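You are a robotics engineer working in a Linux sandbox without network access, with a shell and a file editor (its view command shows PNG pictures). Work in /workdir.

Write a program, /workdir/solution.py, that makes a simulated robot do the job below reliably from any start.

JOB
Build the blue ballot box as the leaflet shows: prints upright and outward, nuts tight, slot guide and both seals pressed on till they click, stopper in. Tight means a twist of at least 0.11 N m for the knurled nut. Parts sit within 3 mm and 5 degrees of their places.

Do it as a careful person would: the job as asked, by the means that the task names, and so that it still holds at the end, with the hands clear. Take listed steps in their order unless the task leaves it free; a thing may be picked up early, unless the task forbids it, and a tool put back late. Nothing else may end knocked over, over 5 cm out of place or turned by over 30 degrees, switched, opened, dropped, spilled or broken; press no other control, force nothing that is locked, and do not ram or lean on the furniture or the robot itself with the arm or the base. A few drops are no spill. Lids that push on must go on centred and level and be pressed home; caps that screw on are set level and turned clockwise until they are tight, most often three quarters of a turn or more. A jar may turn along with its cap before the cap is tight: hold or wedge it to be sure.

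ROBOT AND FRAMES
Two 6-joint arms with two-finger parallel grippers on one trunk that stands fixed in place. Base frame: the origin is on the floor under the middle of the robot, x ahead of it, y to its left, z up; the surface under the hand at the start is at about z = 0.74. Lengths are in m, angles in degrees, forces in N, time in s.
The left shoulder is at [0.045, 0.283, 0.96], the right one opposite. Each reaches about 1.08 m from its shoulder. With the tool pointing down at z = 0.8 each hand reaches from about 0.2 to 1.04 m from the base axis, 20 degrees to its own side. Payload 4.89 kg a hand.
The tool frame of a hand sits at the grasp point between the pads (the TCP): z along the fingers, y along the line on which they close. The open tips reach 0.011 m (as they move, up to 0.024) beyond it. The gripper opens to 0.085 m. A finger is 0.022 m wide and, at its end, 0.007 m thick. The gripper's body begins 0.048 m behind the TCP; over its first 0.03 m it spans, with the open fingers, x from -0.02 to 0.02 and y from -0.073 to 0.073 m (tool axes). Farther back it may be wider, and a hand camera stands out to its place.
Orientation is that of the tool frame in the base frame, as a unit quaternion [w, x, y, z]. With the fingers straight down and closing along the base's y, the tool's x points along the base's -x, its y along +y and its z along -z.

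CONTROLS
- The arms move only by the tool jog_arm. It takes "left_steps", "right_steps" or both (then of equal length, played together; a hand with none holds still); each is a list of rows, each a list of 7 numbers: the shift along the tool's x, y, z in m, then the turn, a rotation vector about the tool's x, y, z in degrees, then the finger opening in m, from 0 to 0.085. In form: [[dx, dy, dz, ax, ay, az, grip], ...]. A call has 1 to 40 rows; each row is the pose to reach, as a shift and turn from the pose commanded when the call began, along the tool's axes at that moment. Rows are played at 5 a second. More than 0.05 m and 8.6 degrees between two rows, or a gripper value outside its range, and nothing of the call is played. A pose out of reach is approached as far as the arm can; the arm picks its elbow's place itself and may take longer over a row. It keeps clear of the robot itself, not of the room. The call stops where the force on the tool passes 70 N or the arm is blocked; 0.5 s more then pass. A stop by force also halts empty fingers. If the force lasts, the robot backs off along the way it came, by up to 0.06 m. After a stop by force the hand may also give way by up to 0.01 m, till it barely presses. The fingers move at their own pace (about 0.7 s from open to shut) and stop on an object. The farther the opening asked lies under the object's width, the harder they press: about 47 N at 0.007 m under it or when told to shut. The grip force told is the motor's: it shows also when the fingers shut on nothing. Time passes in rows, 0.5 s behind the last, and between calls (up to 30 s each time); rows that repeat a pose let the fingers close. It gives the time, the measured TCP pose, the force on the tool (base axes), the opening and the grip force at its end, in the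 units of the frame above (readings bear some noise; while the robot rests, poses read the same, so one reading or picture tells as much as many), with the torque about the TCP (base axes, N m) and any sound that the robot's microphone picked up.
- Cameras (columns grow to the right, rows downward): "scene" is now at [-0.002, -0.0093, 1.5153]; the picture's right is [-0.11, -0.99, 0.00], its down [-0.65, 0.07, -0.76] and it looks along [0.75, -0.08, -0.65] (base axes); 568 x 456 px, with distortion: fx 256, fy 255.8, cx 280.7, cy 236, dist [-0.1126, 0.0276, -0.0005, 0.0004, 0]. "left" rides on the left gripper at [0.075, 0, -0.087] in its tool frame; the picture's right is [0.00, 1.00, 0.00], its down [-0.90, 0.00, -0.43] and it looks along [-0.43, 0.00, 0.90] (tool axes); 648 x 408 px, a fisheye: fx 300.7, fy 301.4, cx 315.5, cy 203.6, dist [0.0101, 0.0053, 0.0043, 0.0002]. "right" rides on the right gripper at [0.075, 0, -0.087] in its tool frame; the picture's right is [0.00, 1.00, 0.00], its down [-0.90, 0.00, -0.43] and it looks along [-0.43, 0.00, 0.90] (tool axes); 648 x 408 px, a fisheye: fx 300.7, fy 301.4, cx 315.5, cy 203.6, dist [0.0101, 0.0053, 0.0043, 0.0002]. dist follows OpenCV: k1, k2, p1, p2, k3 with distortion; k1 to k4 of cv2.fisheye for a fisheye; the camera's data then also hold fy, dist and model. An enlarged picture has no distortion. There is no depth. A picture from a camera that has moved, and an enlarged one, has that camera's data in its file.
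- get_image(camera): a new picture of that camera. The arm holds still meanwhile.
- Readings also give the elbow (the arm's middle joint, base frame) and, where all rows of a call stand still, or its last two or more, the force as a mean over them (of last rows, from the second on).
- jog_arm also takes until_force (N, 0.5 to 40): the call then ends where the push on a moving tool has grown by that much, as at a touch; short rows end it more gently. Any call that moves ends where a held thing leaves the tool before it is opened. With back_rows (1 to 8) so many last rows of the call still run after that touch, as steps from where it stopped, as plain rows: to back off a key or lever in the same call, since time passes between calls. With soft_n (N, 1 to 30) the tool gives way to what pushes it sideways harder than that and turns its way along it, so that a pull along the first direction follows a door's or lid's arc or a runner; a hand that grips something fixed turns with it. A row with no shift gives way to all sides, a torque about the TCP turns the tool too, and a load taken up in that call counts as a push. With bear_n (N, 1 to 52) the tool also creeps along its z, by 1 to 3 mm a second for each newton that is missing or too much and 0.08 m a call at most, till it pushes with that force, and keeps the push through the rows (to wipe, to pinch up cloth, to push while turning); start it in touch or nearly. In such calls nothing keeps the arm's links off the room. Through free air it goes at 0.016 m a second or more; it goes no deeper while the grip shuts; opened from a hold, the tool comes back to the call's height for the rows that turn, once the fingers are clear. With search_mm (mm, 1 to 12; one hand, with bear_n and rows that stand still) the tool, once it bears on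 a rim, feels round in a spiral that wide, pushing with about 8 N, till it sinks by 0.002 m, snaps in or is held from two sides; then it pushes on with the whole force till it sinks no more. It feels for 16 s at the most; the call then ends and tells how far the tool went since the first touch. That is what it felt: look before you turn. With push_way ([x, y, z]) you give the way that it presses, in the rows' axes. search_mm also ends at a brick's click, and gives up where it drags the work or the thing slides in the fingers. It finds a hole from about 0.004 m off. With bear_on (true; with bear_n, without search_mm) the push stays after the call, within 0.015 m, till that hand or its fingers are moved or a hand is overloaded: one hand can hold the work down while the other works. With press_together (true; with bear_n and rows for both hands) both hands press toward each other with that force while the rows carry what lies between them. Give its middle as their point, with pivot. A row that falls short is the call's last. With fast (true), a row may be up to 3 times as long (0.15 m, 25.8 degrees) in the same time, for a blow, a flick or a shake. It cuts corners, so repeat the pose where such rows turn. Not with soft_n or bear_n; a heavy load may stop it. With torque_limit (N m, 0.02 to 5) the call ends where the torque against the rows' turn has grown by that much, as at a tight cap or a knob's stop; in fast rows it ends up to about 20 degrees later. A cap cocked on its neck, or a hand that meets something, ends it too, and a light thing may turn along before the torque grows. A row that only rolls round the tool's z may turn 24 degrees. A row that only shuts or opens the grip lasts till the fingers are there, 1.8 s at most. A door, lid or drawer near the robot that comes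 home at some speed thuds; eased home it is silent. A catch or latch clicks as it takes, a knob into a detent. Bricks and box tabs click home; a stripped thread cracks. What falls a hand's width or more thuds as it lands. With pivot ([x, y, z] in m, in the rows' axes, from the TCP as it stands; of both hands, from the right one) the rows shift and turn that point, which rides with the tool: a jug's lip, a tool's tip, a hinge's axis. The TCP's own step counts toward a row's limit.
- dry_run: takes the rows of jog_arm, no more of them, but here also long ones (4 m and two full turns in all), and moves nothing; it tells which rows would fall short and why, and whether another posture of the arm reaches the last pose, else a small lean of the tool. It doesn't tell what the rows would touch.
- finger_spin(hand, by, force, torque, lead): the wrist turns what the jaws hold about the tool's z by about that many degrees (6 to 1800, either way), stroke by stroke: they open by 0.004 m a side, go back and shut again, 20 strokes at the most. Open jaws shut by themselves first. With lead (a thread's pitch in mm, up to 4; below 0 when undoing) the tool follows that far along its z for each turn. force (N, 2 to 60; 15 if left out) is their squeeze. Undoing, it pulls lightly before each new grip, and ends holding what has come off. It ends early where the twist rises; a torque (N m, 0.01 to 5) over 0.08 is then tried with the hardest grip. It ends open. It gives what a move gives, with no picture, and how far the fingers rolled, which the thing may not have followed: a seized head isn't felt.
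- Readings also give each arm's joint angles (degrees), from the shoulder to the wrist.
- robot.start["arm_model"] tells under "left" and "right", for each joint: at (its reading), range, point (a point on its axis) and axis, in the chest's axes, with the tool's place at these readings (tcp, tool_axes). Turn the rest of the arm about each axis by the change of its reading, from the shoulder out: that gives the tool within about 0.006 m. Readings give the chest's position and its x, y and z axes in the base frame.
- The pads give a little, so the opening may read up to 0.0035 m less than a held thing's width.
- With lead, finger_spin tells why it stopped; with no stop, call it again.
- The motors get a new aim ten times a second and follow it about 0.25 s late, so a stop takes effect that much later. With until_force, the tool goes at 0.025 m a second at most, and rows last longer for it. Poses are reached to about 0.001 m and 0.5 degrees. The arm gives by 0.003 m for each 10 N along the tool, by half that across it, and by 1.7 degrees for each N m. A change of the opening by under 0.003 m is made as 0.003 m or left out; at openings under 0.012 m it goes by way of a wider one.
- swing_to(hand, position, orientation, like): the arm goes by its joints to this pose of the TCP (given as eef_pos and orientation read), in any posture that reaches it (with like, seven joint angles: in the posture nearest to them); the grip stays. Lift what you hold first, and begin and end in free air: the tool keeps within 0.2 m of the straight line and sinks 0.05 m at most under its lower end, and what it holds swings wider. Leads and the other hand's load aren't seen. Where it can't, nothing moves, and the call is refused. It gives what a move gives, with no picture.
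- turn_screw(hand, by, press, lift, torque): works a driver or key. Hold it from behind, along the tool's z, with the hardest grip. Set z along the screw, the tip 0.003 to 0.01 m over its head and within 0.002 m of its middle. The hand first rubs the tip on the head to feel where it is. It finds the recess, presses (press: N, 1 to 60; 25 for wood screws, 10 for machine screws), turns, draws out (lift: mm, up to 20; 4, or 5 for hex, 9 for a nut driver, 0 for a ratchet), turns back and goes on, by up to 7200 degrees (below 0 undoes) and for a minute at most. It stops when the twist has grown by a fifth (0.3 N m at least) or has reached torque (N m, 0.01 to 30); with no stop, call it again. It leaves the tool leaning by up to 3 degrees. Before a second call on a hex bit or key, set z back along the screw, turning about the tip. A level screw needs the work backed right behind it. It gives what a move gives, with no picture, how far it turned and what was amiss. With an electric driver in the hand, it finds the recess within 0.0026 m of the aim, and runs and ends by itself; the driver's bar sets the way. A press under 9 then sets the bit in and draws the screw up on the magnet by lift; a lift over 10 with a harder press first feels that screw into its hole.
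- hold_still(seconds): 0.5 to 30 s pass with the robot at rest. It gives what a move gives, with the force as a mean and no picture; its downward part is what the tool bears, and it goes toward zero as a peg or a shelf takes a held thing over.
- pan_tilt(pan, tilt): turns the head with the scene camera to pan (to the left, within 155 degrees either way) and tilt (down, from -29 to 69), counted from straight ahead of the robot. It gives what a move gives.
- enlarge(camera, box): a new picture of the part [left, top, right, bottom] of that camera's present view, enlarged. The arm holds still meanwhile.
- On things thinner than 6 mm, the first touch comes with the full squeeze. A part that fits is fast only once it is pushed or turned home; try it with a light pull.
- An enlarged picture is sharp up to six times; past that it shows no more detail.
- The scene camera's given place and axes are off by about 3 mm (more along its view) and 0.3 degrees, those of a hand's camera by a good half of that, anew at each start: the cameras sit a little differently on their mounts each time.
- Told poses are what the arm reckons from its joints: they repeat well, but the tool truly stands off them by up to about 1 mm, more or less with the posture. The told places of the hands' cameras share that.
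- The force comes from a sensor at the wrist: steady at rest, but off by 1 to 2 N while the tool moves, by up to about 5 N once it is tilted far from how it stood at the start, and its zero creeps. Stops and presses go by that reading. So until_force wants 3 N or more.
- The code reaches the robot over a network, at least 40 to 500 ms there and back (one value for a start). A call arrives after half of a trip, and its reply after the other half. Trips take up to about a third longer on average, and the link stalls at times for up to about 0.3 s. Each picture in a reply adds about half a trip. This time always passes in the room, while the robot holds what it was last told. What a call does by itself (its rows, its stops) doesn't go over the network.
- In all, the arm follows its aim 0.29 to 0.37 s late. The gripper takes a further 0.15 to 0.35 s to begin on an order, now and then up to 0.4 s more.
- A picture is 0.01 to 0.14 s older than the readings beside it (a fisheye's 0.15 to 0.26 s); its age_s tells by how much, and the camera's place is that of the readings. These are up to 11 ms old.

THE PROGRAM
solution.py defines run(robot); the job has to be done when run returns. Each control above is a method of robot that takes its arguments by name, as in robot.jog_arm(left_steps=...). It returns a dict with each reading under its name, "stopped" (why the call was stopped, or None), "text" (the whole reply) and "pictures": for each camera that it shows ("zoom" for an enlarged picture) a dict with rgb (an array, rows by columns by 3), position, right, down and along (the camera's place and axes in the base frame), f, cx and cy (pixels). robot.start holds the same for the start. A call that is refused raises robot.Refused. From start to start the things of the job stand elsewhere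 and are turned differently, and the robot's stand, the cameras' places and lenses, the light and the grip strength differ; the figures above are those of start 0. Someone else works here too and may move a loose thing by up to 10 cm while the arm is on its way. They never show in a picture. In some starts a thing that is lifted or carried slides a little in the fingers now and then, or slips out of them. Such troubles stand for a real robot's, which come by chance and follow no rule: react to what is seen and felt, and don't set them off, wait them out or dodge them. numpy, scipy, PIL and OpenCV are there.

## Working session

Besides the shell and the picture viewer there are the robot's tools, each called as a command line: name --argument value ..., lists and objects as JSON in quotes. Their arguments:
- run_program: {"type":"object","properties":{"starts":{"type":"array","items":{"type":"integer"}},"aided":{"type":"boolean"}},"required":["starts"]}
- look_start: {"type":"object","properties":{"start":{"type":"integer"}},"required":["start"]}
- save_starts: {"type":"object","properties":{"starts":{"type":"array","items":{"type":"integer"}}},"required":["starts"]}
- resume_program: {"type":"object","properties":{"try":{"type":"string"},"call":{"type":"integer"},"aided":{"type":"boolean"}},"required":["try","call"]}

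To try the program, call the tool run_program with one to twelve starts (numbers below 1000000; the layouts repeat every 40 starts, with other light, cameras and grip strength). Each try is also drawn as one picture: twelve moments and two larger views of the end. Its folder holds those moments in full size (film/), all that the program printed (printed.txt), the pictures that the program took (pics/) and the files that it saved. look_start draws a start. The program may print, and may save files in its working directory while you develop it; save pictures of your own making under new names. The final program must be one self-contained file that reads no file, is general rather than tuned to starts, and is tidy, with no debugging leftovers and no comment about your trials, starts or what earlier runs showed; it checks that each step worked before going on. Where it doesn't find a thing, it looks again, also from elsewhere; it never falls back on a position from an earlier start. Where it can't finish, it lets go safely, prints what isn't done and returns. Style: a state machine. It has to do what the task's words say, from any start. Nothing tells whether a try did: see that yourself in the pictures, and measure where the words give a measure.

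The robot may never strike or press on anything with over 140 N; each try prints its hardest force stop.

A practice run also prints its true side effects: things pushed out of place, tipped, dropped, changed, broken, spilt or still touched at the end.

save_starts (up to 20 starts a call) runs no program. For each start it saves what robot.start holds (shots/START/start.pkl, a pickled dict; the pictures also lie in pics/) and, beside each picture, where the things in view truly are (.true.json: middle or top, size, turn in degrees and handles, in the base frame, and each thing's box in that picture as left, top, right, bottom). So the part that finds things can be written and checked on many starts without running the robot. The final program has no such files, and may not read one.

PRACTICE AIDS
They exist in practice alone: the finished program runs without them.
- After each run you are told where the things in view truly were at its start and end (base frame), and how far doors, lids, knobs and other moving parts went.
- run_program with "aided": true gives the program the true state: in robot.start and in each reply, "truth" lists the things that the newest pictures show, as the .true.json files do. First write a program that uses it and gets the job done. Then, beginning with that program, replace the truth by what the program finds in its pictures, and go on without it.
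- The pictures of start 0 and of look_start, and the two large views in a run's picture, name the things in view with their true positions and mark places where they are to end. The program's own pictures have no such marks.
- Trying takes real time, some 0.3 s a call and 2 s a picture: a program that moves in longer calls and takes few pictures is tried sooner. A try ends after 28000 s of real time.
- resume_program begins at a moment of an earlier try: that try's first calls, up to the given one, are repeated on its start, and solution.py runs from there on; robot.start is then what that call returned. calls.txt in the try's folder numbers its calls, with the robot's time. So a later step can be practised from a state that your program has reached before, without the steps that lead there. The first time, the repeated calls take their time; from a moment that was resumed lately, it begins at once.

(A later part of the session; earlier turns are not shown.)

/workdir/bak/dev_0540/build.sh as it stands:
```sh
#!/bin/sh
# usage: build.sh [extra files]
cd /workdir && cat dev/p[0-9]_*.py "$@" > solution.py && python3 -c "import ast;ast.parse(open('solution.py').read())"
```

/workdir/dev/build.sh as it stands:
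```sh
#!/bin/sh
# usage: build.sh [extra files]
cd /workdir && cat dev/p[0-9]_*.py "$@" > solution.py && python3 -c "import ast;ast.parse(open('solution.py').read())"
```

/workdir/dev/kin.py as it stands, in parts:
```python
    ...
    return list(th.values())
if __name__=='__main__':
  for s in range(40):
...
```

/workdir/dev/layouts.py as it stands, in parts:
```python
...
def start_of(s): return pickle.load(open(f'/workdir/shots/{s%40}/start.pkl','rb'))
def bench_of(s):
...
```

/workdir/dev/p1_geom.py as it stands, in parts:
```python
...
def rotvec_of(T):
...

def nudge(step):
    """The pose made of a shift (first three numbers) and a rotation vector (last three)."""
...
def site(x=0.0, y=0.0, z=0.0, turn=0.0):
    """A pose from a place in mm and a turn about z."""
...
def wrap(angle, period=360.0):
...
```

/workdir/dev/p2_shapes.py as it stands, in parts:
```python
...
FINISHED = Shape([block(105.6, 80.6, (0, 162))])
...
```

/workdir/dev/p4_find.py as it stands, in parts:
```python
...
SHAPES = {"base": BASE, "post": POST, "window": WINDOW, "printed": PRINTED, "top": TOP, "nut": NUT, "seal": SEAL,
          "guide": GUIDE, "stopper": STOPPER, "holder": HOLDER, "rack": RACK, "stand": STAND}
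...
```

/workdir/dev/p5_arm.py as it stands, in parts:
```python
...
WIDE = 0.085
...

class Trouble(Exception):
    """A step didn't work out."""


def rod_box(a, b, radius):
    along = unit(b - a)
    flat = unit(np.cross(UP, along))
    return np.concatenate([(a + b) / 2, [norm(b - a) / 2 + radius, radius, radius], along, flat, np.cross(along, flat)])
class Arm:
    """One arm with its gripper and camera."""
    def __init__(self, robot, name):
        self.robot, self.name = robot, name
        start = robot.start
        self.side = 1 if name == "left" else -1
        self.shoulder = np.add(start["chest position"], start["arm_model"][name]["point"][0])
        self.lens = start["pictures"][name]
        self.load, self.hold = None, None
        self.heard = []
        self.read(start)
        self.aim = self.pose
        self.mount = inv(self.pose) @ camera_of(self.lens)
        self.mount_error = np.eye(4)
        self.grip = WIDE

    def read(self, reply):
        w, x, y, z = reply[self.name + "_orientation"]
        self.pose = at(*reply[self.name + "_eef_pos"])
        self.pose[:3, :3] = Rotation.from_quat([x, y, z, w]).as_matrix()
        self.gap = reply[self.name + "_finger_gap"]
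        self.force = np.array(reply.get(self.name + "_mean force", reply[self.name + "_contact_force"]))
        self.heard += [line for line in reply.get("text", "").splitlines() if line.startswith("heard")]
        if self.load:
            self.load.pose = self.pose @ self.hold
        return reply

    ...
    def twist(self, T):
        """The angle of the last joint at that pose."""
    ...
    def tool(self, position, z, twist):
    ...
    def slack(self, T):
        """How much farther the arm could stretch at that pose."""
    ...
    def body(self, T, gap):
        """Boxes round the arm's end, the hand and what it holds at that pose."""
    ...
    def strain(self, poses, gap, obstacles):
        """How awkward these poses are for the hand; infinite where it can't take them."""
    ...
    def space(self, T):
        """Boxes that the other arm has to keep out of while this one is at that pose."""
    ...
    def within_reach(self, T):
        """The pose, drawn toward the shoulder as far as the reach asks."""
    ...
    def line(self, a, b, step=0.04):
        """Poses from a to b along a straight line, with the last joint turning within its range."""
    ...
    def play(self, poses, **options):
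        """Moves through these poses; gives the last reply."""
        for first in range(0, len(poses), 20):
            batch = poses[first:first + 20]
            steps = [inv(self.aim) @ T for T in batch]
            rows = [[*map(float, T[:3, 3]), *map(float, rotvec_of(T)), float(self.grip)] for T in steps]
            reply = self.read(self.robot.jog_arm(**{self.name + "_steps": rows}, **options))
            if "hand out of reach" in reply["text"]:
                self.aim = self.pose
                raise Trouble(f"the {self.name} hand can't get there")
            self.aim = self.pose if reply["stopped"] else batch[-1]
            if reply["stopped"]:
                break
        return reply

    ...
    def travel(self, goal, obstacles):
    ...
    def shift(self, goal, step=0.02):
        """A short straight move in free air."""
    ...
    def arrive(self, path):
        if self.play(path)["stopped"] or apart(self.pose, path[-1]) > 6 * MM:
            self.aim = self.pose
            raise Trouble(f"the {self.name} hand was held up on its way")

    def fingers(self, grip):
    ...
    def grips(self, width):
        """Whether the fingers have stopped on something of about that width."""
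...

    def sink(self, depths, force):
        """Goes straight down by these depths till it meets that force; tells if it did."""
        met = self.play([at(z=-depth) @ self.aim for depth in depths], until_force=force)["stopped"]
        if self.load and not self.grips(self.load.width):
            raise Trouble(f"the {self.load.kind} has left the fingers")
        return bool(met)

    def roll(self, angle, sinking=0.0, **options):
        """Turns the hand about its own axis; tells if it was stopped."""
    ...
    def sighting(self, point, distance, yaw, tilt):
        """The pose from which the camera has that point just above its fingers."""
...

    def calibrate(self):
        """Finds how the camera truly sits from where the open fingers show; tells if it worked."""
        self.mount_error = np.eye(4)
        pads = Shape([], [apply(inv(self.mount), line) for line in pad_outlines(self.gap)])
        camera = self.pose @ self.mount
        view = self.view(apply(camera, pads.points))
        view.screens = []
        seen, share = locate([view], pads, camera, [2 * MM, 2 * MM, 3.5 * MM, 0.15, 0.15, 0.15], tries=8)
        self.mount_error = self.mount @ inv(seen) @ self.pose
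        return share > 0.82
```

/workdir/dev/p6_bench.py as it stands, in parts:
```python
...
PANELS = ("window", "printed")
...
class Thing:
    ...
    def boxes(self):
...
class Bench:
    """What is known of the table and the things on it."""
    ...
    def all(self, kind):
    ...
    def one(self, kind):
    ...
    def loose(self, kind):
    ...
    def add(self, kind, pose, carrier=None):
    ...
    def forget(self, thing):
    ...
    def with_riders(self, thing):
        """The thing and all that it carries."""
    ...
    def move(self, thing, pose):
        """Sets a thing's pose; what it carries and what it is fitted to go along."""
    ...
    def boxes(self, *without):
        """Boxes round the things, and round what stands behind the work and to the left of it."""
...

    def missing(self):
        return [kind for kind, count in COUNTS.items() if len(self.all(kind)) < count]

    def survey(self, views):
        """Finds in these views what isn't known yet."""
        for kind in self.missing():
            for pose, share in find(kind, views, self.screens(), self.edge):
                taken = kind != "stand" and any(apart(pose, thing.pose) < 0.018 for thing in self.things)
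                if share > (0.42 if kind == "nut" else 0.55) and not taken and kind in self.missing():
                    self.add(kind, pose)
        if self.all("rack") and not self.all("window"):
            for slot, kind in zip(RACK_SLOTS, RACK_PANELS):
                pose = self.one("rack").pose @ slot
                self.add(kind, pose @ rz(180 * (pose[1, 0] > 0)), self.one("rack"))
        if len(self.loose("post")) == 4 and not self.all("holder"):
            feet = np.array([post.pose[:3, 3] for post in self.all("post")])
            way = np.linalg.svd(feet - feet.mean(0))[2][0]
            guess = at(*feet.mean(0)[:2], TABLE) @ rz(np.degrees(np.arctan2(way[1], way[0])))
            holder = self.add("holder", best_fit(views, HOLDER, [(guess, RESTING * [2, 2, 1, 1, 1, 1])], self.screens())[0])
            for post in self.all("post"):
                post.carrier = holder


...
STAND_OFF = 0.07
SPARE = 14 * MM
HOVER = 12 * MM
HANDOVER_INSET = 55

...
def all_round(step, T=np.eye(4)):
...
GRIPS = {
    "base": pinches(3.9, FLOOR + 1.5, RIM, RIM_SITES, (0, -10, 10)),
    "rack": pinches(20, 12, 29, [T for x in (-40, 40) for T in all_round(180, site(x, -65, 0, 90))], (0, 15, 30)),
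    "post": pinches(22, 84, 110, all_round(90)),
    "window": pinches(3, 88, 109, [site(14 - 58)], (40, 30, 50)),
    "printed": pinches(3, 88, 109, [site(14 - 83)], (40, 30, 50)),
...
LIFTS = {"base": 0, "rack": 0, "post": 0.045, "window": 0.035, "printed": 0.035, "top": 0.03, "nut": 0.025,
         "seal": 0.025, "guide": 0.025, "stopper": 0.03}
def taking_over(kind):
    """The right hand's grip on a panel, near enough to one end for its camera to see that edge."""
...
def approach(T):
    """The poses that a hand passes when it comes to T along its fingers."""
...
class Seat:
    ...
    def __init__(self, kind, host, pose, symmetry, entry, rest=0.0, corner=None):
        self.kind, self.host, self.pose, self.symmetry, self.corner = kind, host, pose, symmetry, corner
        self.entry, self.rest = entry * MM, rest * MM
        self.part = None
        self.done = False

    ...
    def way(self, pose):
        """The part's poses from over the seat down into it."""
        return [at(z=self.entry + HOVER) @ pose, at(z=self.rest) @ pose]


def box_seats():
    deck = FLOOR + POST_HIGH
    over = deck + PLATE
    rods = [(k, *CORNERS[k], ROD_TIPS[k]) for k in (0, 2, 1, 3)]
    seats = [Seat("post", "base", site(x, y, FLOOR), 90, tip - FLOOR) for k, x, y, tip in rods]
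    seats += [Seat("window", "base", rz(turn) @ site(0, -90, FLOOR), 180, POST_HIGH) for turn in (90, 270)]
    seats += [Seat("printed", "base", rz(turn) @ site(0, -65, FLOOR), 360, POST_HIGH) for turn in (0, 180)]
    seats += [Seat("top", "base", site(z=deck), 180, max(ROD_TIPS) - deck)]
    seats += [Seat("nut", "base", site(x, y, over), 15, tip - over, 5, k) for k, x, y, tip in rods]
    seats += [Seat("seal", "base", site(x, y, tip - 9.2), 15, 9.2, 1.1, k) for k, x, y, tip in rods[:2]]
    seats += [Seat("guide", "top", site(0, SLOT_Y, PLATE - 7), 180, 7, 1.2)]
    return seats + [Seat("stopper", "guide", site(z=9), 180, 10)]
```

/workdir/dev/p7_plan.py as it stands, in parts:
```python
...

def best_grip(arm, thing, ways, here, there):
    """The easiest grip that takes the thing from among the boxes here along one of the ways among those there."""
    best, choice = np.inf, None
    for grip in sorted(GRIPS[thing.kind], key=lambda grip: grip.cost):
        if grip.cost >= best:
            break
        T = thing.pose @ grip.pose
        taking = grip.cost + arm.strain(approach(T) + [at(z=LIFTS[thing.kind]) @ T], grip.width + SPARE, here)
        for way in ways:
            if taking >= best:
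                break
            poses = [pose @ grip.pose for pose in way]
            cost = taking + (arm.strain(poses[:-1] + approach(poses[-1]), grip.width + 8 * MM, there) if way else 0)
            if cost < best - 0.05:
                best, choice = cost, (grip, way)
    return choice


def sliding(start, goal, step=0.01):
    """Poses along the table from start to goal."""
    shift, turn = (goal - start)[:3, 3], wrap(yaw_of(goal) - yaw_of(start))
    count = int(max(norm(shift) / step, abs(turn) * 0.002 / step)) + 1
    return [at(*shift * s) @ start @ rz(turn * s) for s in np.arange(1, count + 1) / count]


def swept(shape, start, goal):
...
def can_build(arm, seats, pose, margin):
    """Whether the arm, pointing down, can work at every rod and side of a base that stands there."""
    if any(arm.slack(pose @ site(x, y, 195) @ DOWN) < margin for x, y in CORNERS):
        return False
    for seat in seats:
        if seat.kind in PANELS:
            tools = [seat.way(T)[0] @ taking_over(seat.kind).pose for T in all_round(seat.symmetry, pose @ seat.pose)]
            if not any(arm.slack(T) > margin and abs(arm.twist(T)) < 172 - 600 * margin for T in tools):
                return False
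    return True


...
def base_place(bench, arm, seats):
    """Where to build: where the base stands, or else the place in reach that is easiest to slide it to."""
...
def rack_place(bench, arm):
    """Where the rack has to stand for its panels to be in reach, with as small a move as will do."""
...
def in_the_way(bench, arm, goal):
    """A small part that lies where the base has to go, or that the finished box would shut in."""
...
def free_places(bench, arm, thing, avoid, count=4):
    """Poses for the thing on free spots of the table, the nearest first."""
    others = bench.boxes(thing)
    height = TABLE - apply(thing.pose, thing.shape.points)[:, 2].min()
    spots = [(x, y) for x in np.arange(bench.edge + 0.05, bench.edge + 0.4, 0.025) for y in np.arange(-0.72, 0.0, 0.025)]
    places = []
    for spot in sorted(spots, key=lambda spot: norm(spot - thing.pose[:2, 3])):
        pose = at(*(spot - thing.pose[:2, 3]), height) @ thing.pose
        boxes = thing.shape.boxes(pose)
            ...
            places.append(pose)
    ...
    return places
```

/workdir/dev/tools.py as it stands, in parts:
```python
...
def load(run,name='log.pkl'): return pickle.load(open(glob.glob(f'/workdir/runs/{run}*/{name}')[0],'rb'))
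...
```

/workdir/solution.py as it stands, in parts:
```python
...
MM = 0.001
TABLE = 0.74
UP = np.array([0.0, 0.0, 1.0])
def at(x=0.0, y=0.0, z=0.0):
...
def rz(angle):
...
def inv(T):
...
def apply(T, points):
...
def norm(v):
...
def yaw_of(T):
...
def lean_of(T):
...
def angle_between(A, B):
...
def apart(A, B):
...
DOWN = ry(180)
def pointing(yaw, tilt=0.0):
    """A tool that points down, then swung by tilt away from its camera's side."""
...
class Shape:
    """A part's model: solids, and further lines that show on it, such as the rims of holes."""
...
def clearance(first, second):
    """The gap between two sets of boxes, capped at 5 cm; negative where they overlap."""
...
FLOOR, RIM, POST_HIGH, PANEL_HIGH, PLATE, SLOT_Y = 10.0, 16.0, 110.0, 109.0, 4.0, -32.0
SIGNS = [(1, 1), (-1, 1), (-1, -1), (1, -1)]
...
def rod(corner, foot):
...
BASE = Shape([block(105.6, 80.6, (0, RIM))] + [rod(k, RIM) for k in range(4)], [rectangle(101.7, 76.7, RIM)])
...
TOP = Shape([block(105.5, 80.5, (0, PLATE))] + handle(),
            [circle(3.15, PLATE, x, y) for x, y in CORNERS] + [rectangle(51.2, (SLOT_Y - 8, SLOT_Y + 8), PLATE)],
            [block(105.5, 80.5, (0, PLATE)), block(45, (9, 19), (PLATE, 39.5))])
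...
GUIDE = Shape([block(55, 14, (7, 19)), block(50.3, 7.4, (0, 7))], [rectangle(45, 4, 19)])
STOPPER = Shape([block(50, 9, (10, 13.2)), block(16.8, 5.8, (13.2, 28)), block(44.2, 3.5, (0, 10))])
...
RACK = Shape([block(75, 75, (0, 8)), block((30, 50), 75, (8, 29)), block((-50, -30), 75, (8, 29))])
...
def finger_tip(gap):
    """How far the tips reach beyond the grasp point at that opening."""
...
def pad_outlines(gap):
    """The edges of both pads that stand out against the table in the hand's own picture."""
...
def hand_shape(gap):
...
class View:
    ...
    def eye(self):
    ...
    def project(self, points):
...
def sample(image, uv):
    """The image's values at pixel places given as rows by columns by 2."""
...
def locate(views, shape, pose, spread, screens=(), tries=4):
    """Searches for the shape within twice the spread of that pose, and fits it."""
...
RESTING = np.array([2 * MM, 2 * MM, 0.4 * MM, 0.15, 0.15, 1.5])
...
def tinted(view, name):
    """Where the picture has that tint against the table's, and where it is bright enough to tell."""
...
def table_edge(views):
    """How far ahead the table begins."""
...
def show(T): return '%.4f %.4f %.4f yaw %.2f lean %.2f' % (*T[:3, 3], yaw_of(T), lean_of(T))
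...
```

```bash
cd /workdir; python3 - <<'E'
s=open('dev/p5_arm.py').read()
s=s.replace('''class Trouble(Exception):
    """A step didn't work out."""
''','''class Trouble(Exception):
    """A step didn't work out; missed is the thing that wasn't where it should be, if any."""

    def __init__(self, text, missed=None):
        super().__init__(text)
        self.missed = missed
''')
s=s.replace('''        self.mount_error = np.eye(4)
        self.grip = WIDE''','''        self.mount_error, self.trust = np.eye(4), 0.0
        self.grip = WIDE''')
a=s.index("    def calibrate(self):")
s=s[:a]+'''    def calibrate(self):
        """Finds how the camera truly sits from where the open fingers show."""
        pads = Shape([], [apply(inv(self.mount), line) for line in pad_outlines(self.gap)])
        camera = self.pose @ self.mount
        view = self.view(apply(camera, pads.points))
        view.screens = []
        seen, share = locate([view], pads, camera, [2 * MM, 2 * MM, 3.5 * MM, 0.15, 0.15, 0.15], tries=8)
        if share > self.trust:
            self.mount_error, self.trust = self.mount @ inv(seen) @ self.pose @ self.mount_error, share
'''
s=s.replace('''        if self.play(path)["stopped"] or apart(self.pose, path[-1]) > 6 * MM:
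            self.aim = self.pose
            raise Trouble(f"the {self.name} hand was held up on its way")
''','''        stopped = self.play(path)["stopped"]
        if not stopped and apart(self.pose, self.aim) > 2.5 * MM:
            self.aim = self.pose
            stopped = self.play(self.line(self.aim, path[-1]) + path[-1:])["stopped"]
        self.check_load()
        if stopped or apart(self.pose, path[-1]) > 6 * MM:
            raise Trouble(f"the {self.name} hand was held up on its way")
''')
s=s.replace('''        if self.load and not self.grips(self.load.width):
            raise Trouble(f"the {self.load.kind} has left the fingers")
        return bool(met)
''','''        self.check_load()
        return bool(met)
''')
s=s.replace('''    def sink(self''','''    def check_load(self):
        if self.load and not self.grips(self.load.width):
            lost, self.load = self.load, None
            raise Trouble(f"the {lost.kind} has left the fingers", lost)

    def sink(self''')
open('dev/p5_arm.py','w').write(s)

s=open('dev/p6_bench.py').read()
s=s.replace('''    def missing(self):''','''    def root(self, thing):
        return self.root(thing.carrier) if thing.carrier else thing

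    def find_moved(self, root, view):
        """Looks for a carrier with all that it carries within 12 cm of its place; tells if it is elsewhere."""
        family = self.with_riders(root)
        shape = Shape([solid for thing in family for solid in thing.shape.moved(inv(root.pose) @ thing.pose).solids])
        spread, screens = RESTING * [5, 5, 1, 1, 1, 8], self.screens(*family)
        shifts = [(x, y) for x in range(-120, 121, 40) for y in range(-120, 121, 40) if np.hypot(x, y) < 130]
        pose, share = max((locate([view], shape, site(x, y) @ root.pose, spread, screens, 1) for x, y in shifts),
                          key=lambda fit: fit[1])
        moved = share > 0.45 and (apart(pose, root.pose) > 4 * MM or angle_between(pose, root.pose) > 3)
        if moved:
            self.move(root, pose)
        return moved

    def missing(self):''')
s=s.replace('''        self.entry, self.rest = entry * MM, rest * MM
''','''        self.entry, self.rest = entry * MM, rest * MM
        self.hover = self.entry + (12 if corner is None else 22) * MM
''').replace("at(z=self.entry + HOVER) @ pose","at(z=self.hover) @ pose").replace("HOVER = 12 * MM\n","")
s=s.replace("site(x, y, over), 15,","site(x, y, over), 45,").replace("tip - 9.2), 15,","tip - 9.2), 45,")
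open('dev/p6_bench.py','w').write(s)

s=open('dev/p7_plan.py').read()
a=s.index("def best_grip"); b=s.index("def sliding")
s=s[:a]+'''def way_strain(arm, way, tool, width, obstacles):
    """How awkward it is to carry a part along that way and let go at its end; tool is the hand's pose on it."""
    poses = [pose @ tool for pose in way]
    return arm.strain(poses[:-1] + approach(poses[-1]), width + 8 * MM, obstacles) if way else 0.0


def best_grip(arm, thing, ways, here, there):
    """The easiest grip that takes the thing from among the boxes here along one of the ways among those there."""
    best, choice, easiest_way = np.inf, None, 0.0
    for grip in sorted(GRIPS[thing.kind], key=lambda grip: grip.cost):
        if grip.cost + easiest_way >= best:
            break
        T = thing.pose @ grip.pose
        taking = grip.cost + arm.strain(approach(T) + [at(z=LIFTS[thing.kind]) @ T], grip.width + SPARE, here)
        if taking + easiest_way < best:
            costs = [way_strain(arm, way, grip.pose, grip.width, there) for way in ways]
            if taking + min(costs) < best:
                best, choice, easiest_way = taking + min(costs), (grip, ways[np.argmin(costs)]), 0.8 * min(costs)
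    return choice


'''+s[b:]
s=s.replace("pose @ site(x, y, 195) @ DOWN","pose @ site(x, y, 200) @ DOWN")
open('dev/p7_plan.py','w').write(s)
E
cat > dev/p8_skills.py <<'E'


# ---------------------------------------------------------------- looking

SPOTS = [(0.72, 0.22), (0.93, 0.22), (0.93, 0.04), (0.72, 0.04),
         (0.72, -0.62), (0.93, -0.62), (0.93, -0.38), (0.72, -0.38), (0.72, -0.15), (0.93, -0.15)]
HELD = np.array([1.2 * MM, 0.4 * MM, 1.2 * MM, 0.4, 2.5, 0.4])
IN_PLANE = np.array([1, 0, 1, 0, 1, 0])
PADS = at(z=0.014)


def fit_near(view, shape, pose, spreads, screens):
    """The shape's pose within the first spread, or within a later one where that fits better; else None."""
    best, best_share = None, 0.45
    for spread in spreads:
        seen, share = locate([view], shape, pose, spread, screens)
        if share > best_share:
            best, best_share = seen, share + 0.05
        if best_share > 0.85:
            break
    return best


class Crew:
    """Both arms at the bench: moving about and looking at things."""

    def __init__(self, robot):
        self.robot = robot
        self.right, self.left = Arm(robot, "right"), Arm(robot, "left")
        self.bench = Bench()

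    def other(self, arm):
        return self.left if arm is self.right else self.right

    def obstacles(self, arm, *without):
        other = self.other(arm)
        return np.vstack([self.bench.boxes(arm.load, other.load, *without), other.space(other.pose)])

    def go(self, arm, goal):
        arm.travel(goal, self.obstacles(arm))

    def park(self, arm):
        goal = at(0.45, 0.5 * arm.side, 1.05) @ DOWN
        if apart(arm.pose, goal) > 0.01:
            self.go(arm, goal)

    def view(self, arm, points):
        view, other = arm.view(points), self.other(arm)
        view.screens.append((hand_shape(other.gap), other.pose))
        return view

    def scan(self, spots, yaw=0.0):
        """A view of the table round each of these spots."""
        views = []
        for x, y in spots:
            arm, point = self.left if y > 0 else self.right, np.array([x, y, TABLE])
            self.park(self.other(arm))
            self.go(arm, arm.within_reach(arm.sighting(point, 0.42, yaw * arm.side, 60 * (x - 0.8))))
            if arm.trust < 0.85 and arm.gap > WIDE - 3 * MM:
                arm.calibrate()
            views.append(self.view(arm, point + np.array([(0.15 * i, 0.17 * j, 0) for i, j in SIGNS])))
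        return views

    def search(self, kind):
        """Looks for a missing thing: where it was last, then all over, then all over from the side."""
        rounds = [(SPOTS, 0), ([(x - 0.04, y - 0.06) for x, y in SPOTS], -35)]
        if kind in self.bench.last_seen:
            rounds = [([self.bench.last_seen[kind]], yaw) for yaw in (0, -35)] + rounds
        for spots, yaw in rounds:
            if self.bench.loose(kind) and kind not in self.bench.last_seen:
                break
            self.bench.survey(self.scan(spots, yaw))
        self.bench.last_seen.pop(kind, None)
        if not self.bench.loose(kind):
            raise Trouble(f"no {kind} is to be seen")

    def measure(self, arm, thing):
        """The thing's pose in a new picture; None if it isn't about where it was."""
        view = self.view(arm, apply(thing.pose, thing.shape.corners))
        return fit_near(view, thing.shape, thing.pose, [thing.spread(), thing.spread(4)], self.bench.screens(thing))

    def update(self, arm, thing):
        """Measures a thing anew, and makes sure that the plan for it still holds."""
        before, pose = thing.pose, self.measure(arm, thing)
        if pose is None:
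            raise Trouble(f"the {thing.kind} isn't where it was", thing)
        self.bench.move(thing, pose)
        if apart(before, pose) > 8 * MM:
            raise Trouble(f"the {thing.kind} has been moved")

    def measure_load(self, arm, view, free=1.0):
        """Finds how the load lies in the fingers; free weights the ways in which it may have shifted."""
        thing, pads = arm.load, arm.pose @ PADS
        spreads = [HELD * np.maximum(free * (1 + scale * IN_PLANE), 0.01) for scale in (0, 4)]
        seen = fit_near(view, thing.shape.moved(inv(PADS) @ arm.hold), pads, spreads, self.bench.screens(thing))
        if seen is None:
            raise Trouble(f"the {thing.kind} can't be made out in the fingers")
        arm.hold = inv(arm.pose) @ seen @ inv(PADS) @ arm.hold
        thing.pose = arm.pose @ arm.hold

    def own_look(self, arm):
        """Measures the load with its hand's camera, which sees a panel only edge on."""
        view = self.view(arm, apply(arm.load.pose, arm.load.shape.corners))
        self.measure_load(arm, view, 1 - IN_PLANE if arm.load.kind in PANELS else 1.0)

    def side_look(self, drop):
        """Measures the right hand's panel against the base with the left camera, from clear of its way down."""
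        left, right, base = self.left, self.right, self.bench.one("base")
        panel = right.load
        obstacles = np.vstack([self.obstacles(left), right.space(at(z=-drop) @ right.pose)])
        poses = [left.sighting(panel.pose[:3, 3], distance, yaw, 45) for distance in (0.33, 0.4) for yaw in range(-100, 31, 10)]
        costs = [left.strain([T], left.gap, obstacles) - 3 * abs(T[:3, 2] @ panel.pose[:3, 1]) for T in poses]
        if np.isinf(min(costs)):
            raise Trouble("the left hand can't get a look at the panel")
        self.go(left, poses[np.argmin(costs)])
        view = self.view(left, np.vstack([apply(thing.pose, thing.shape.corners) for thing in (panel, base)]))
        seen = fit_near(view, BASE, base.pose, [RESTING * [0.5, 0.5, 1.7, 0.7, 0.7, 0.15]], self.bench.screens(base))
        if seen is not None:
            view.camera = base.pose @ inv(seen) @ view.camera
        self.measure_load(right, view, IN_PLANE)

    def rod_shift(self, arm, seat):
        """How far the seat's rod stands from where the plate puts it."""
        base = self.bench.one("base")
        shaft = Shape([rod(seat.corner, FLOOR + POST_HIGH + PLATE)])
        view = self.view(arm, apply(base.pose, shaft.corners))
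        seen = fit_near(view, shaft, base.pose, [[0.7 * MM, 0.7 * MM, 0.2 * MM, 0.01, 0.01, 0.01]], self.bench.screens(base))
        return np.eye(4) if seen is None else at(*(seen - base.pose)[:2, 3])

    def confirm(self, arm, thing):
        """Sees that a part sits in its place, looking a second time from farther off if need be."""
        pose = self.measure(arm, thing)
        if pose is None:
            self.go(arm, arm.within_reach(arm.sighting(apply(thing.pose, thing.shape.corners).mean(0), 0.28, 20, 15)))
            pose = self.measure(arm, thing)
        if pose is None or apart(pose, thing.pose) > 3 * MM or lean_of(pose) > 4:
            raise Trouble(f"the {thing.kind} doesn't sit in its place", thing)
        return pose


def print_faces(view, panel):
    """Whether the print, with its red tick in the upper half, is on the side that the view shows."""
    x, z = np.meshgrid(np.arange(-30, 31) * MM, np.arange(5, 105) * MM)
    red = sample(np.float32(tinted(view, "red")[0]), view.project(apply(panel.pose, np.dstack([x, 0 * x, z])))) > 0.5
    if red.sum() > 40 and z[red].mean() < PANEL_HIGH / 2 * MM:
        raise Trouble("a printed panel stands on its head")
    return red.sum() > 40


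# ---------------------------------------------------------------- handling

PROBES = [(0, 0), (1.2, 0), (-1.2, 0), (0, 1.3), (0, -1.3), (1.2, 1.3), (-1.2, -1.3), (1.2, -1.3), (-1.2, 1.3)]
HANDOVER = site(660, 50, 920, -90)
NUT_PITCH, STROKE, TIGHT = 0.8 * MM, 320, 0.16


class Builder(Crew):
    """The hands' skills; each raises Trouble where it finds that it didn't work."""

    def take(self, arm, thing, grip):
        arm.grip = grip.width + SPARE
        self.go(arm, thing.pose @ grip.pose @ at(z=-STAND_OFF))
        self.update(arm, thing)
        self.close_on(arm, thing, grip)

    def close_on(self, arm, thing, grip):
        T = thing.pose @ grip.pose
        near = T @ at(z=-0.025)
        arm.play(arm.line(arm.aim, near, 0.015) + arm.line(near, T, 0.005) + [T], until_force=6)
        if apart(arm.pose, T) > 4 * MM:
            raise Trouble(f"the fingers met something on the way to the {thing.kind}", thing)
        arm.fingers(0.0)
        if not arm.grips(grip.width):
            raise Trouble(f"the fingers missed the {thing.kind}", thing)
        thing.width = grip.width
        arm.hold = inv(arm.pose) @ thing.pose
        arm.hold[1, 3] = inv(grip.pose)[1, 3]

    def pick(self, arm, things, ways):
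        """Lifts the first of the things that the hand can carry along one of the ways; gives that way."""
        for thing in things:
            obstacles = self.obstacles(arm, thing)
            choice = best_grip(arm, thing, ways, obstacles, obstacles)
            if choice:
                self.take(arm, thing, choice[0])
                arm.load, thing.carrier = thing, None
                arm.shift(at(z=LIFTS[thing.kind]) @ arm.aim, 0.01)
                return choice[1]
        raise Trouble(f"the {arm.name} hand can't get at the {things[0].kind}")

    def let_go(self, arm):
        arm.load = None
        arm.fingers(min(WIDE, max(13 * MM, arm.gap + 8 * MM)))
        arm.shift(arm.within_reach(arm.aim @ at(z=-STAND_OFF)))

    def slide(self, arm, thing, goal):
        """Pinches a thing that carries others and slides it along the table."""
        family = self.bench.with_riders(thing)
        choice = best_grip(arm, thing, [sliding(thing.pose, goal, 0.015)], self.obstacles(arm), self.obstacles(arm, *family))
        if not choice:
            raise Trouble(f"the {arm.name} hand can't get at the {thing.kind}")
        self.take(arm, thing, choice[0])
        arm.play([T @ inv(arm.hold) for T in sliding(thing.pose, goal, 0.005)], until_force=25)
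        self.bench.move(thing, arm.pose @ arm.hold)
        self.let_go(arm)
        self.update(arm, thing)

    def set_down(self, arm, pose):
        thing = arm.load
        self.go(arm, at(z=0.02) @ pose @ inv(arm.hold))
        self.own_look(arm)
        arm.shift(at(z=6 * MM) @ pose @ inv(arm.hold))
        arm.sink(np.arange(1, 11) * MM, 4)
        self.let_go(arm)
        thing.pose = pose

    def put_aside(self, thing, avoid):
        places = free_places(self.bench, self.right, thing, avoid)
        if not places:
            raise Trouble(f"there is no free spot for the {thing.kind}")
        self.set_down(self.right, self.pick(self.right, [thing], [[at(z=0.02) @ T, T] for T in places])[-1])

    def pass_panel(self, kind):
        """The left hand draws a panel from the rack, and the right takes it over by its top edge."""
        left, right = self.left, self.right
        self.go(right, right.sighting(apply(HANDOVER, [0, 0, 0.055]), 0.22, 15, 45))
        if not left.load:
            self.pick(left, self.bench.loose(kind), [[]])
        panel, grip = left.load, taking_over(kind)
        self.go(left, HANDOVER @ inv(left.hold))
        face = self.view(right, apply(panel.pose, panel.shape.corners))
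        self.measure_load(left, face)
        facing_away = kind == "printed" and not print_faces(face, panel)
        if angle_between(panel.pose, HANDOVER) > 2:
            self.go(left, HANDOVER @ inv(left.hold))
        right.grip = 0.02
        self.go(right, panel.pose @ grip.pose @ at(z=-0.04))
        self.measure_load(left, self.view(right, apply(panel.pose, panel.shape.corners)), 2 * (1 - IN_PLANE))
        self.close_on(right, panel, grip)
        right.load, right.hold = panel, right.hold @ rz(180 * facing_away)
        self.let_go(left)
        self.go(left, at(0.6, 0.35, 1.05) @ pointing(-90, 40))

    def align(self, arm, seat):
        """Brings the load over its seat and measures both; gives the pose in which it will sit."""
        host, top = self.bench.one(seat.host), self.bench.one("top")
        poses = seat.poses(self.bench)
        costs = [way_strain(arm, seat.way(T), inv(arm.hold), arm.load.width, self.obstacles(arm)) for T in poses]
        local = inv(host.pose) @ poses[np.argmin(costs)]

        def over():
            return at(z=seat.hover) @ host.pose @ local @ inv(arm.hold)

        aside = [over() @ at(y=y) for y in (-0.12, 0.12)] if seat.kind == "top" else [over()]
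        self.go(arm, max(aside, key=arm.slack))
        self.update(arm, top if top.fitted else host)
        for _ in range(3):
            if apart(over(), arm.pose) > 3 * MM or angle_between(over(), arm.pose) > 1.5:
                arm.shift(over())
            self.own_look(arm)
            if seat.kind in PANELS:
                self.side_look(seat.hover)
            if apart(over(), arm.pose) < 4 * MM and angle_between(over(), arm.pose) < 2:
                break
        return (np.eye(4) if seat.corner is None else self.rod_shift(arm, seat)) @ host.pose @ local

    def settle(self, arm, pose):
        """Moves the load's foot to that pose, making up for how the arm misses its aim."""
        aim = pose @ inv(arm.hold)
        for _ in range(3):
            arm.play(arm.line(arm.aim, aim, 0.005) + [aim])
            miss = (pose - arm.load.pose)[:3, 3]
            if norm(miss[:2]) < 0.45 * MM:
                break
            aim = at(*0.7 * miss) @ aim

    def insert(self, arm, seat, pose):
        """Feels the load into its opening, trying round the aim where it catches, and lowers it till it rests."""
        def height():
            return (arm.load.pose - pose)[2, 3]

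        for x, y in PROBES:
            self.settle(arm, pose @ site(x, y, 3) @ at(z=seat.entry))
            arm.sink(np.arange(1, 10) * 0.8 * MM, 4)
            if height() < seat.entry - 2.6 * MM:
                break
            arm.shift(at(z=4 * MM) @ arm.aim)
        else:
            raise Trouble(f"the {seat.kind} doesn't find its opening")
        for force in (6, 12, 20):
            near = max(MM, height() - seat.rest - 3 * MM)
            arm.sink([*np.arange(5 * MM, near, 5 * MM), *(near + np.arange(7) * MM)], force)
            if height() < seat.rest + 2 * MM:
                return
        raise Trouble(f"the {seat.kind} sticks on its way down")

    def fit(self, seat):
        """Fetches a part and sets it in its seat."""
        arm = self.right
        if not arm.load and not self.bench.loose(seat.kind):
            self.search(seat.kind)
        if not arm.load and seat.kind in PANELS:
            self.pass_panel(seat.kind)
        elif not arm.load:
            self.park(self.left)
            things = sorted(self.bench.loose(seat.kind), key=lambda thing: norm(thing.pose[:3, 3] - arm.shoulder))
            self.pick(arm, things, [seat.way(T) for T in seat.poses(self.bench)])
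        thing, pose = arm.load, self.align(arm, seat)
        self.insert(arm, seat, pose)
        arm.load, thing.pose = None, at(z=seat.rest) @ pose
        self.let_go(arm)
        seen = self.confirm(arm, thing)
        if seat.kind in ("top", "guide", "nut"):
            thing.pose = at(*seen[:2, 3], thing.pose[2, 3]) @ rz(yaw_of(seen))
        thing.carrier, thing.fitted, seat.part = self.bench.one(seat.host), True, thing

    def screw_down(self, seat):
        """Runs the nut down its rod in long strokes, then tries that it is tight."""
        arm, nut = self.right, seat.part
        plate = seat.poses(self.bench)[0][2, 3]

        def round_nut(back=0.0):
            return arm.tool((nut.pose @ GRIPS["nut"][0].pose)[:3, 3] + back * UP, -UP, arm.twist(arm.aim))

        arm.grip = 0.028
        self.go(arm, round_nut(0.035))
        arm.play(arm.line(arm.aim, round_nut(), 0.005), until_force=6)
        stopped = False
        for _ in range(16):
            arm.grip = 0.028
            arm.roll(arm.twist(arm.aim) - STROKE / 2)
            pose = self.measure(arm, nut)
            if pose is None:
                raise Trouble("the nut isn't between the fingers", nut)
            nut.pose = at(*pose[:3, 3]) @ rz(yaw_of(nut.pose))
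            if stopped and nut.pose[2, 3] < plate + 1.5 * MM:
                break
            if apart(arm.pose, round_nut()) > MM or lean_of(arm.aim @ DOWN) > 0.7:
                arm.shift(round_nut())
            arm.grip = 0.017
            stopped = arm.roll(STROKE, NUT_PITCH * STROKE / 360, torque_limit=TIGHT + 0.04)
        else:
            raise Trouble("the nut doesn't run down")
        arm.roll(90)
        reply = arm.read(self.robot.finger_spin(hand=arm.name, by=360, lead=NUT_PITCH / MM, torque=TIGHT))
        arm.aim = arm.pose
        self.let_go(arm)
        if "rose to the torque" not in reply["text"]:
            raise Trouble("the nut isn't tight")

    def press_home(self, seat):
        """Presses on the part's top with the fingertips, harder each time, till it clicks."""
        arm, thing = self.right, seat.part
        arm.grip = 0.0 if thing.kind == "seal" else 0.013
        tips = [T @ at(z=thing.shape.high[2]) @ DOWN @ at(z=-finger_tip(arm.grip)) for T in all_round(seat.symmetry, thing.pose)]
        touch = min(tips, key=lambda T: abs(arm.twist(T) - arm.twist(arm.aim)) + 360 * (abs(arm.twist(T)) > 172))
        arm.fingers(arm.grip)
        self.go(arm, at(z=0.025) @ touch)
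        arm.sink([*np.arange(5, 21, 5) * MM, *np.arange(21, 31) * MM], 4)
        if apart(arm.pose, touch) > 3 * MM:
            raise Trouble(f"the fingertips missed the {thing.kind}", thing)
        for force in (24, 38, 52):
            if not arm.clicked():
                arm.play([arm.aim] * 10, bear_n=force)
                arm.aim = arm.pose
        arm.shift(at(z=0.05) @ touch)
        if not arm.clicked():
            raise Trouble(f"the {thing.kind} doesn't click")
        thing.pose = at(z=seat.poses(self.bench)[0][2, 3] - thing.pose[2, 3]) @ thing.pose
E
cat > dev/p9_job.py <<'E'


# ---------------------------------------------------------------- the job

State = enum.Enum("State", "SURVEY MAKE_ROOM POSTS RACK PANELS TOP NUTS SEALS GUIDE STOPPER CHECK RECOVER GIVE_UP END")
FITTING = {State.POSTS: (["post"], State.RACK), State.PANELS: (PANELS, State.TOP), State.TOP: (["top"], State.NUTS),
           State.NUTS: (["nut"], State.SEALS), State.SEALS: (["seal"], State.GUIDE),
           State.GUIDE: (["guide"], State.STOPPER), State.STOPPER: (["stopper"], State.CHECK)}
PATIENCE = 6


class Job:
    """The state machine: each state does one piece of work and gives the next state."""

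    def __init__(self, robot):
        self.robot = robot
        self.builder = Builder(robot)
        self.bench = self.builder.bench
        self.seats = box_seats()
        self.state = self.interrupted = State.SURVEY
        self.trouble, self.setbacks = None, 0

    def run(self):
        while self.state is not State.END:
            self.state = self.step()

    def step(self):
        handlers = {State.SURVEY: self.survey, State.MAKE_ROOM: self.make_room, State.RACK: self.draw_rack,
                    State.CHECK: self.check, State.RECOVER: self.recover, State.GIVE_UP: self.give_up}
        try:
            return handlers.get(self.state, self.fit_next)()
        except (Trouble, self.robot.Refused) as trouble:
            print(f"{self.state.name}: {trouble}")
            if self.state is not State.RECOVER:
                self.interrupted = self.state
            self.trouble, self.setbacks = trouble, self.setbacks + 1
            return State.RECOVER if self.setbacks < PATIENCE else State.GIVE_UP

    def survey(self):
        views = self.builder.scan(SPOTS)
        self.bench.edge = table_edge(views)
        self.bench.survey(views)
        for kind in ("base", "top", "rack"):
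            if not self.bench.all(kind):
                self.builder.search(kind)
        return State.MAKE_ROOM

    def make_room(self):
        """Clears small parts away and slides the base to where the right hand reaches all of it."""
        arm, base = self.builder.right, self.bench.one("base")
        goal = base_place(self.bench, arm, self.seats)
        avoid = np.vstack([swept(BASE, base.pose, goal), FINISHED.boxes(goal)])
        if arm.load:
            self.builder.put_away(arm, avoid)
        elif thing := in_the_way(self.bench, arm, goal):
            self.builder.put_aside(thing, avoid)
        elif goal is not base.pose:
            self.builder.slide(arm, base, goal)
        else:
            return State.POSTS
        return State.MAKE_ROOM

    def draw_rack(self):
        """Draws the rack a little nearer where its last panels are out of reach."""
        rack = self.bench.one("rack")
        goal = rack_place(self.bench, self.builder.left)
        if goal is not rack.pose:
            self.builder.park(self.builder.right)
            self.builder.slide(self.builder.left, rack, goal)
        return State.PANELS

    def fit_next(self):
        kinds, following = FITTING[self.state]
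        seat = next((seat for seat in self.seats if seat.kind in kinds and not seat.done), None)
        if not seat:
            return following
        if not seat.part:
            self.builder.right.heard.clear()
            self.builder.fit(seat)
        if seat.kind == "nut":
            self.builder.screw_down(seat)
        elif seat.kind in ("seal", "guide"):
            self.builder.press_home(seat)
        seat.done, self.setbacks = True, 0
        return self.state

    def check(self):
        """Takes a last look at the finished box, and takes the hands away."""
        arm, top = self.builder.right, self.bench.one("top")
        self.builder.go(arm, arm.within_reach(arm.sighting(top.pose[:3, 3], 0.28, 10, 0)))
        self.builder.update(arm, top)
        for seat in self.seats:
            if seat.kind in ("seal", "stopper"):
                self.builder.confirm(arm, seat.part)
        self.builder.park(arm)
        self.builder.park(self.builder.left)
        print("The ballot box is built.")
        return State.END

    def recover(self):
        """Draws the hands back, and finds again what was missed."""
        missed = getattr(self.trouble, "missed", None)
        for arm in sorted((self.builder.right, self.builder.left), key=lambda arm: bool(arm.load)):
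            self.builder.draw_back(arm)
        if missed in self.bench.things and not any(missed is arm.load for arm in (self.builder.right, self.builder.left)):
            self.builder.find_again(missed)
        for seat in self.seats:
            if seat.part and seat.part not in self.bench.things:
                seat.part, seat.done = None, False
        return State.POSTS if self.interrupted is State.CHECK else self.interrupted

    def give_up(self):
        """Sets down what the hands hold, takes them away and tells what is left to do."""
        for arm in (self.builder.right, self.builder.left):
            for action in (self.builder.draw_back, self.builder.put_away, self.builder.park):
                try:
                    action(arm)
                except (Trouble, self.robot.Refused) as trouble:
                    print(trouble)
        left = collections.Counter(seat.kind for seat in self.seats if not seat.done)
        print("Not done:", ", ".join(f"{count} x {kind}" for kind, count in left.items()) or "the last check")
        return State.END


def run(robot):
    Job(robot).run()
E
python3 - <<'E'
s=open('/workdir/dev/p8_skills.py').read()
s=s.replace('''    def pass_panel(self''','''    def put_away(self, arm, avoid=()):
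        """Sets whatever the hand holds on a free spot of the table."""
        if arm.load:
            places = free_places(self.bench, arm, arm.load, avoid)
            if not places:
                raise Trouble(f"there is no free spot for the {arm.load.kind}")
            self.set_down(arm, places[0])

    def draw_back(self, arm):
        """Frees an empty hand along its fingers, and raises a full one."""
        if arm.load and arm.pose[2, 3] < 0.99:
            arm.shift(arm.within_reach(at(z=min(0.13, 1.0 - arm.pose[2, 3])) @ arm.aim), 0.01)
        elif not arm.load and clearance(arm.body(arm.pose, arm.gap), self.bench.boxes()) < 0.03:
            self.let_go(arm)

    def pass_panel(self''')
s=s.replace('''    def measure(self, arm, thing):''','''    def find_again(self, thing):
        """Finds a thing that wasn't at its place: moved along with its carrier, or else on its own."""
        root = self.bench.root(thing)
        if len(self.bench.with_riders(root)) > 1:
            if self.bench.find_moved(root, self.scan([root.pose[:2, 3]])[0]) or self.bench.with_riders(thing)[1:]:
                return
        if thing.kind not in PANELS:
            self.bench.forget(thing)
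            self.search(thing.kind)

    def measure(self, arm, thing):''')
open('/workdir/dev/p8_skills.py','w').write(s)
s=open('/workdir/dev/p6_bench.py').read()
s=s.replace('''                    self.add(kind, pose)
        if self.all("rack")''','''                    self.add(kind, pose)
                    self.last_seen.pop(kind, None)
        if self.all("rack")''')
open('/workdir/dev/p6_bench.py','w').write(s)
s=open('/workdir/dev/p5_arm.py').read()
s=s.replace('''    def check_load(self):''','''    def clicked(self):
        """Whether a catch was heard to take, and not to let go since."""
        sounds = [word for line in self.heard for word in line.replace(",", " ").split() if word in ("snap", "click", "pop")]
        return bool(sounds) and sounds[-1] != "pop"

    def check_load(self):''')
open('/workdir/dev/p5_arm.py','w').write(s)
s=open('/workdir/dev/p7_plan.py').read()
s=s.replace("for y in np.arange(-0.72, 0.0, 0.025)]","for y in np.arange(-0.72, 0.3, 0.025)]")
open('/workdir/dev/p7_plan.py','w').write(s)
E
dev/build.sh; wc -l solution.py
```

```text
1712 solution.py
```

```bash
cd /workdir; wc -l dev/p*.py; cat > dev/fake.py <<'E'
"""Offline check of planning: a kinematic robot, true poses instead of pictures."""
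exec(open('/workdir/dev/layouts.py').read())
import re, traceback
class Fake:
    class Refused(Exception): pass
    def __init__(s, n):
        s.start = start_of(n); s.T = {}; s.g = dict(left=.085, right=.085); s.t = 0; s.calls = 0; s.arms = {}
        for h in ('left', 'right'): s.T[h] = Arm(s, h).pose
        s.floor = None; s.width = {}
    def reply(s, stopped=None, text=''):
        r = dict(stopped=stopped, text=text)
        for h in s.T:
            x, y, z, w = Rotation.from_matrix(s.T[h][:3, :3]).as_quat()
            r.update({h + '_orientation': [w, x, y, z], h + '_eef_pos': s.T[h][:3, 3], h + '_finger_gap': max(s.g[h], s.width.get(h, 0)), h + '_contact_force': [0, 0, 0]})
        return r
    def jog_arm(s, left_steps=None, right_steps=None, until_force=None, torque_limit=None, bear_n=None):
        h, rows = ('left', left_steps) if left_steps else ('right', right_steps); T0 = s.T[h]; a = s.arms[h]; s.calls += 1; s.t += 0.7
        assert 1 <= len(rows) <= 40
        for r in rows:
            T = T0 @ nudge(r[:6]); d = inv(s.T[h]) @ T; rv = rotvec_of(d)
            assert norm(d[:3, 3]) <= 0.05 and (norm(rv) <= 8.6 or (norm(rv[:2]) < 0.01 and abs(rv[2]) <= 24)), (d[:3, 3], rv)
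            s.t += max(0.2, norm(d[:3, 3]) / 0.025 if until_force else 0)
            if a.slack(T) < 0 or abs(a.twist(T)) > 175 or abs(a.twist(T) - a.twist(s.T[h])) > 60:
                print('   !! reach', h, round(a.slack(T), 4), round(a.twist(T)), T[:3, 3]); return s.reply(text='hand out of reach')
            if s.floor is not None and until_force and T[2, 3] < s.floor: return s.reply('force')
            if abs(r[6] - s.g[h]) > 0.002: s.t += 0.8
            s.T[h], s.g[h] = T, r[6]
            if r[6] > s.width.get(h, 0) + 0.003: s.width[h] = 0
        return s.reply('torque' if torque_limit and s.strokes() else None, 'heard: snap' if bear_n else '')
    def strokes(s):
        s.nut.pose = at(z=-0.00072) @ s.nut.pose; return s.nut.pose[2, 3] < 0.8645
    def finger_spin(s, **k): s.t += 18; return s.reply(text='rose to the torque')
class B(Builder):
    def view(s, arm, points): s.robot.t += 0.5; return None
    def measure(s, arm, t): s.robot.t += 0.5; return t.pose
    def measure_load(s, *a): pass
    def rod_shift(s, *a): return np.eye(4)
    def close_on(s, arm, thing, grip):
        s.robot.width[arm.name] = 0; f = arm.fingers
        def fingers(g): s.robot.width[arm.name] = grip.width; f(g)
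        arm.fingers = fingers; Builder.close_on(s, arm, thing, grip); del arm.fingers
        tilt = lean_of(arm.pose @ DOWN)
        if tilt > 1 and thing.kind not in PANELS: s.notes.append('%s%d' % (thing.kind, round(tilt)))
    def insert(s, arm, seat, pose):
        s.robot.floor = (at(z=seat.rest - 0.0005) @ pose @ inv(arm.hold))[2, 3]; Builder.insert(s, arm, seat, pose); s.robot.floor = None
    def set_down(s, arm, pose):
        s.notes.append('ASIDE:' + arm.load.kind); s.robot.floor = (pose @ inv(arm.hold))[2, 3]; Builder.set_down(s, arm, pose); s.robot.floor = None
    def screw_down(s, seat): s.robot.nut = seat.part; Builder.screw_down(s, seat)
    def press_home(s, seat):
        s.robot.floor = seat.part.pose[2, 3] + seat.part.shape.high[2] + 0.024; Builder.press_home(s, seat); s.robot.floor = None
    def slide(s, arm, t, goal):
        s.notes.append('SLIDE:%s(%d,%d,%d)' % (t.kind, *np.round((goal - t.pose)[:2, 3] * 1000), round(wrap(yaw_of(goal) - yaw_of(t.pose))))); Builder.slide(s, arm, t, goal)
fit_near = lambda *a: None
print_faces = lambda *a: True
Arm.calibrate = lambda s: None
def trial(n):
    r = Fake(n); job = Job(r); b = job.builder = B(r); b.notes = []; r.arms = dict(left=b.left, right=b.right); t0 = time.process_time()
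    b.scan(SPOTS); bench = job.bench = b.bench = bench_of(n); bench.edge = min(t.pose[0, 3] for t in bench.things) - 0.06
    bench.edge = float(np.clip(bench.one('holder').pose[0, 3] - 0.11, 0.55, 0.64))
    rng = np.random.default_rng(n)
    def scatter(kind, x, y):
        while True:
            P = at(bench.edge + rng.uniform(*x), rng.uniform(*y) + bench.one('base').pose[1, 3], TABLE) @ rz(rng.uniform(-100, -80))
            if clearance(SHAPES[kind].boxes(P), bench.boxes()) > 0.015: return bench.add(kind, P)
    if not bench.all('stand'): scatter('stand', (0.13, 0.19), (-0.44, -0.33))
    while len(bench.all('nut')) < 4: scatter('nut', (0.04, 0.36), (-0.45, 0.1))
    job.state = State.MAKE_ROOM
    try: job.run()
    except Exception: traceback.print_exc()
    print(n, 't', int(r.t), 'calls', r.calls, 'cpu', int(time.process_time() - t0), *b.notes, flush=True)
if __name__ == '__main__':
    for n in map(int, sys.argv[1:]): trial(n)
E
export OMP_NUM_THREADS=1; time python3 dev/fake.py 36 0 2>&1 | tail -30
```

```text
  207 dev/p1_geom.py
   79 dev/p2_shapes.py
  208 dev/p3_vision.py
  119 dev/p4_find.py
  242 dev/p5_arm.py
  201 dev/p6_bench.py
  136 dev/p7_plan.py
  394 dev/p8_skills.py
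  126 dev/p9_job.py
 1712 total
PANELS: the left hand has no free way
PANELS: the right hand has no free way
PANELS: the right hand has no free way
PANELS: the right hand has no free way
PANELS: the right hand has no free way
PANELS: the right hand has no free way
PANELS: the right hand has no free way
Not done: 1 x window, 2 x printed, 1 x top, 4 x nut, 2 x seal, 1 x guide, 1 x stopper
36 t 284 calls 99 cpu 2 ASIDE:nut nut20 ASIDE:nut post40 post40 post20 post30
PANELS: the left hand has no free way
PANELS: the right hand has no free way
PANELS: the right hand has no free way
PANELS: the right hand has no free way
PANELS: the right hand has no free way
PANELS: the right hand has no free way
PANELS: the right hand has no free way
Not done: 1 x window, 2 x printed, 1 x top, 4 x nut, 2 x seal, 1 x guide, 1 x stopper
0 t 278 calls 97 cpu 3 ASIDE:nut SLIDE:base(-120,-24,0) base10 post40 post40 post10 post20
real	0m7.856s
user	0m6.971s
sys	0m0.182s
```

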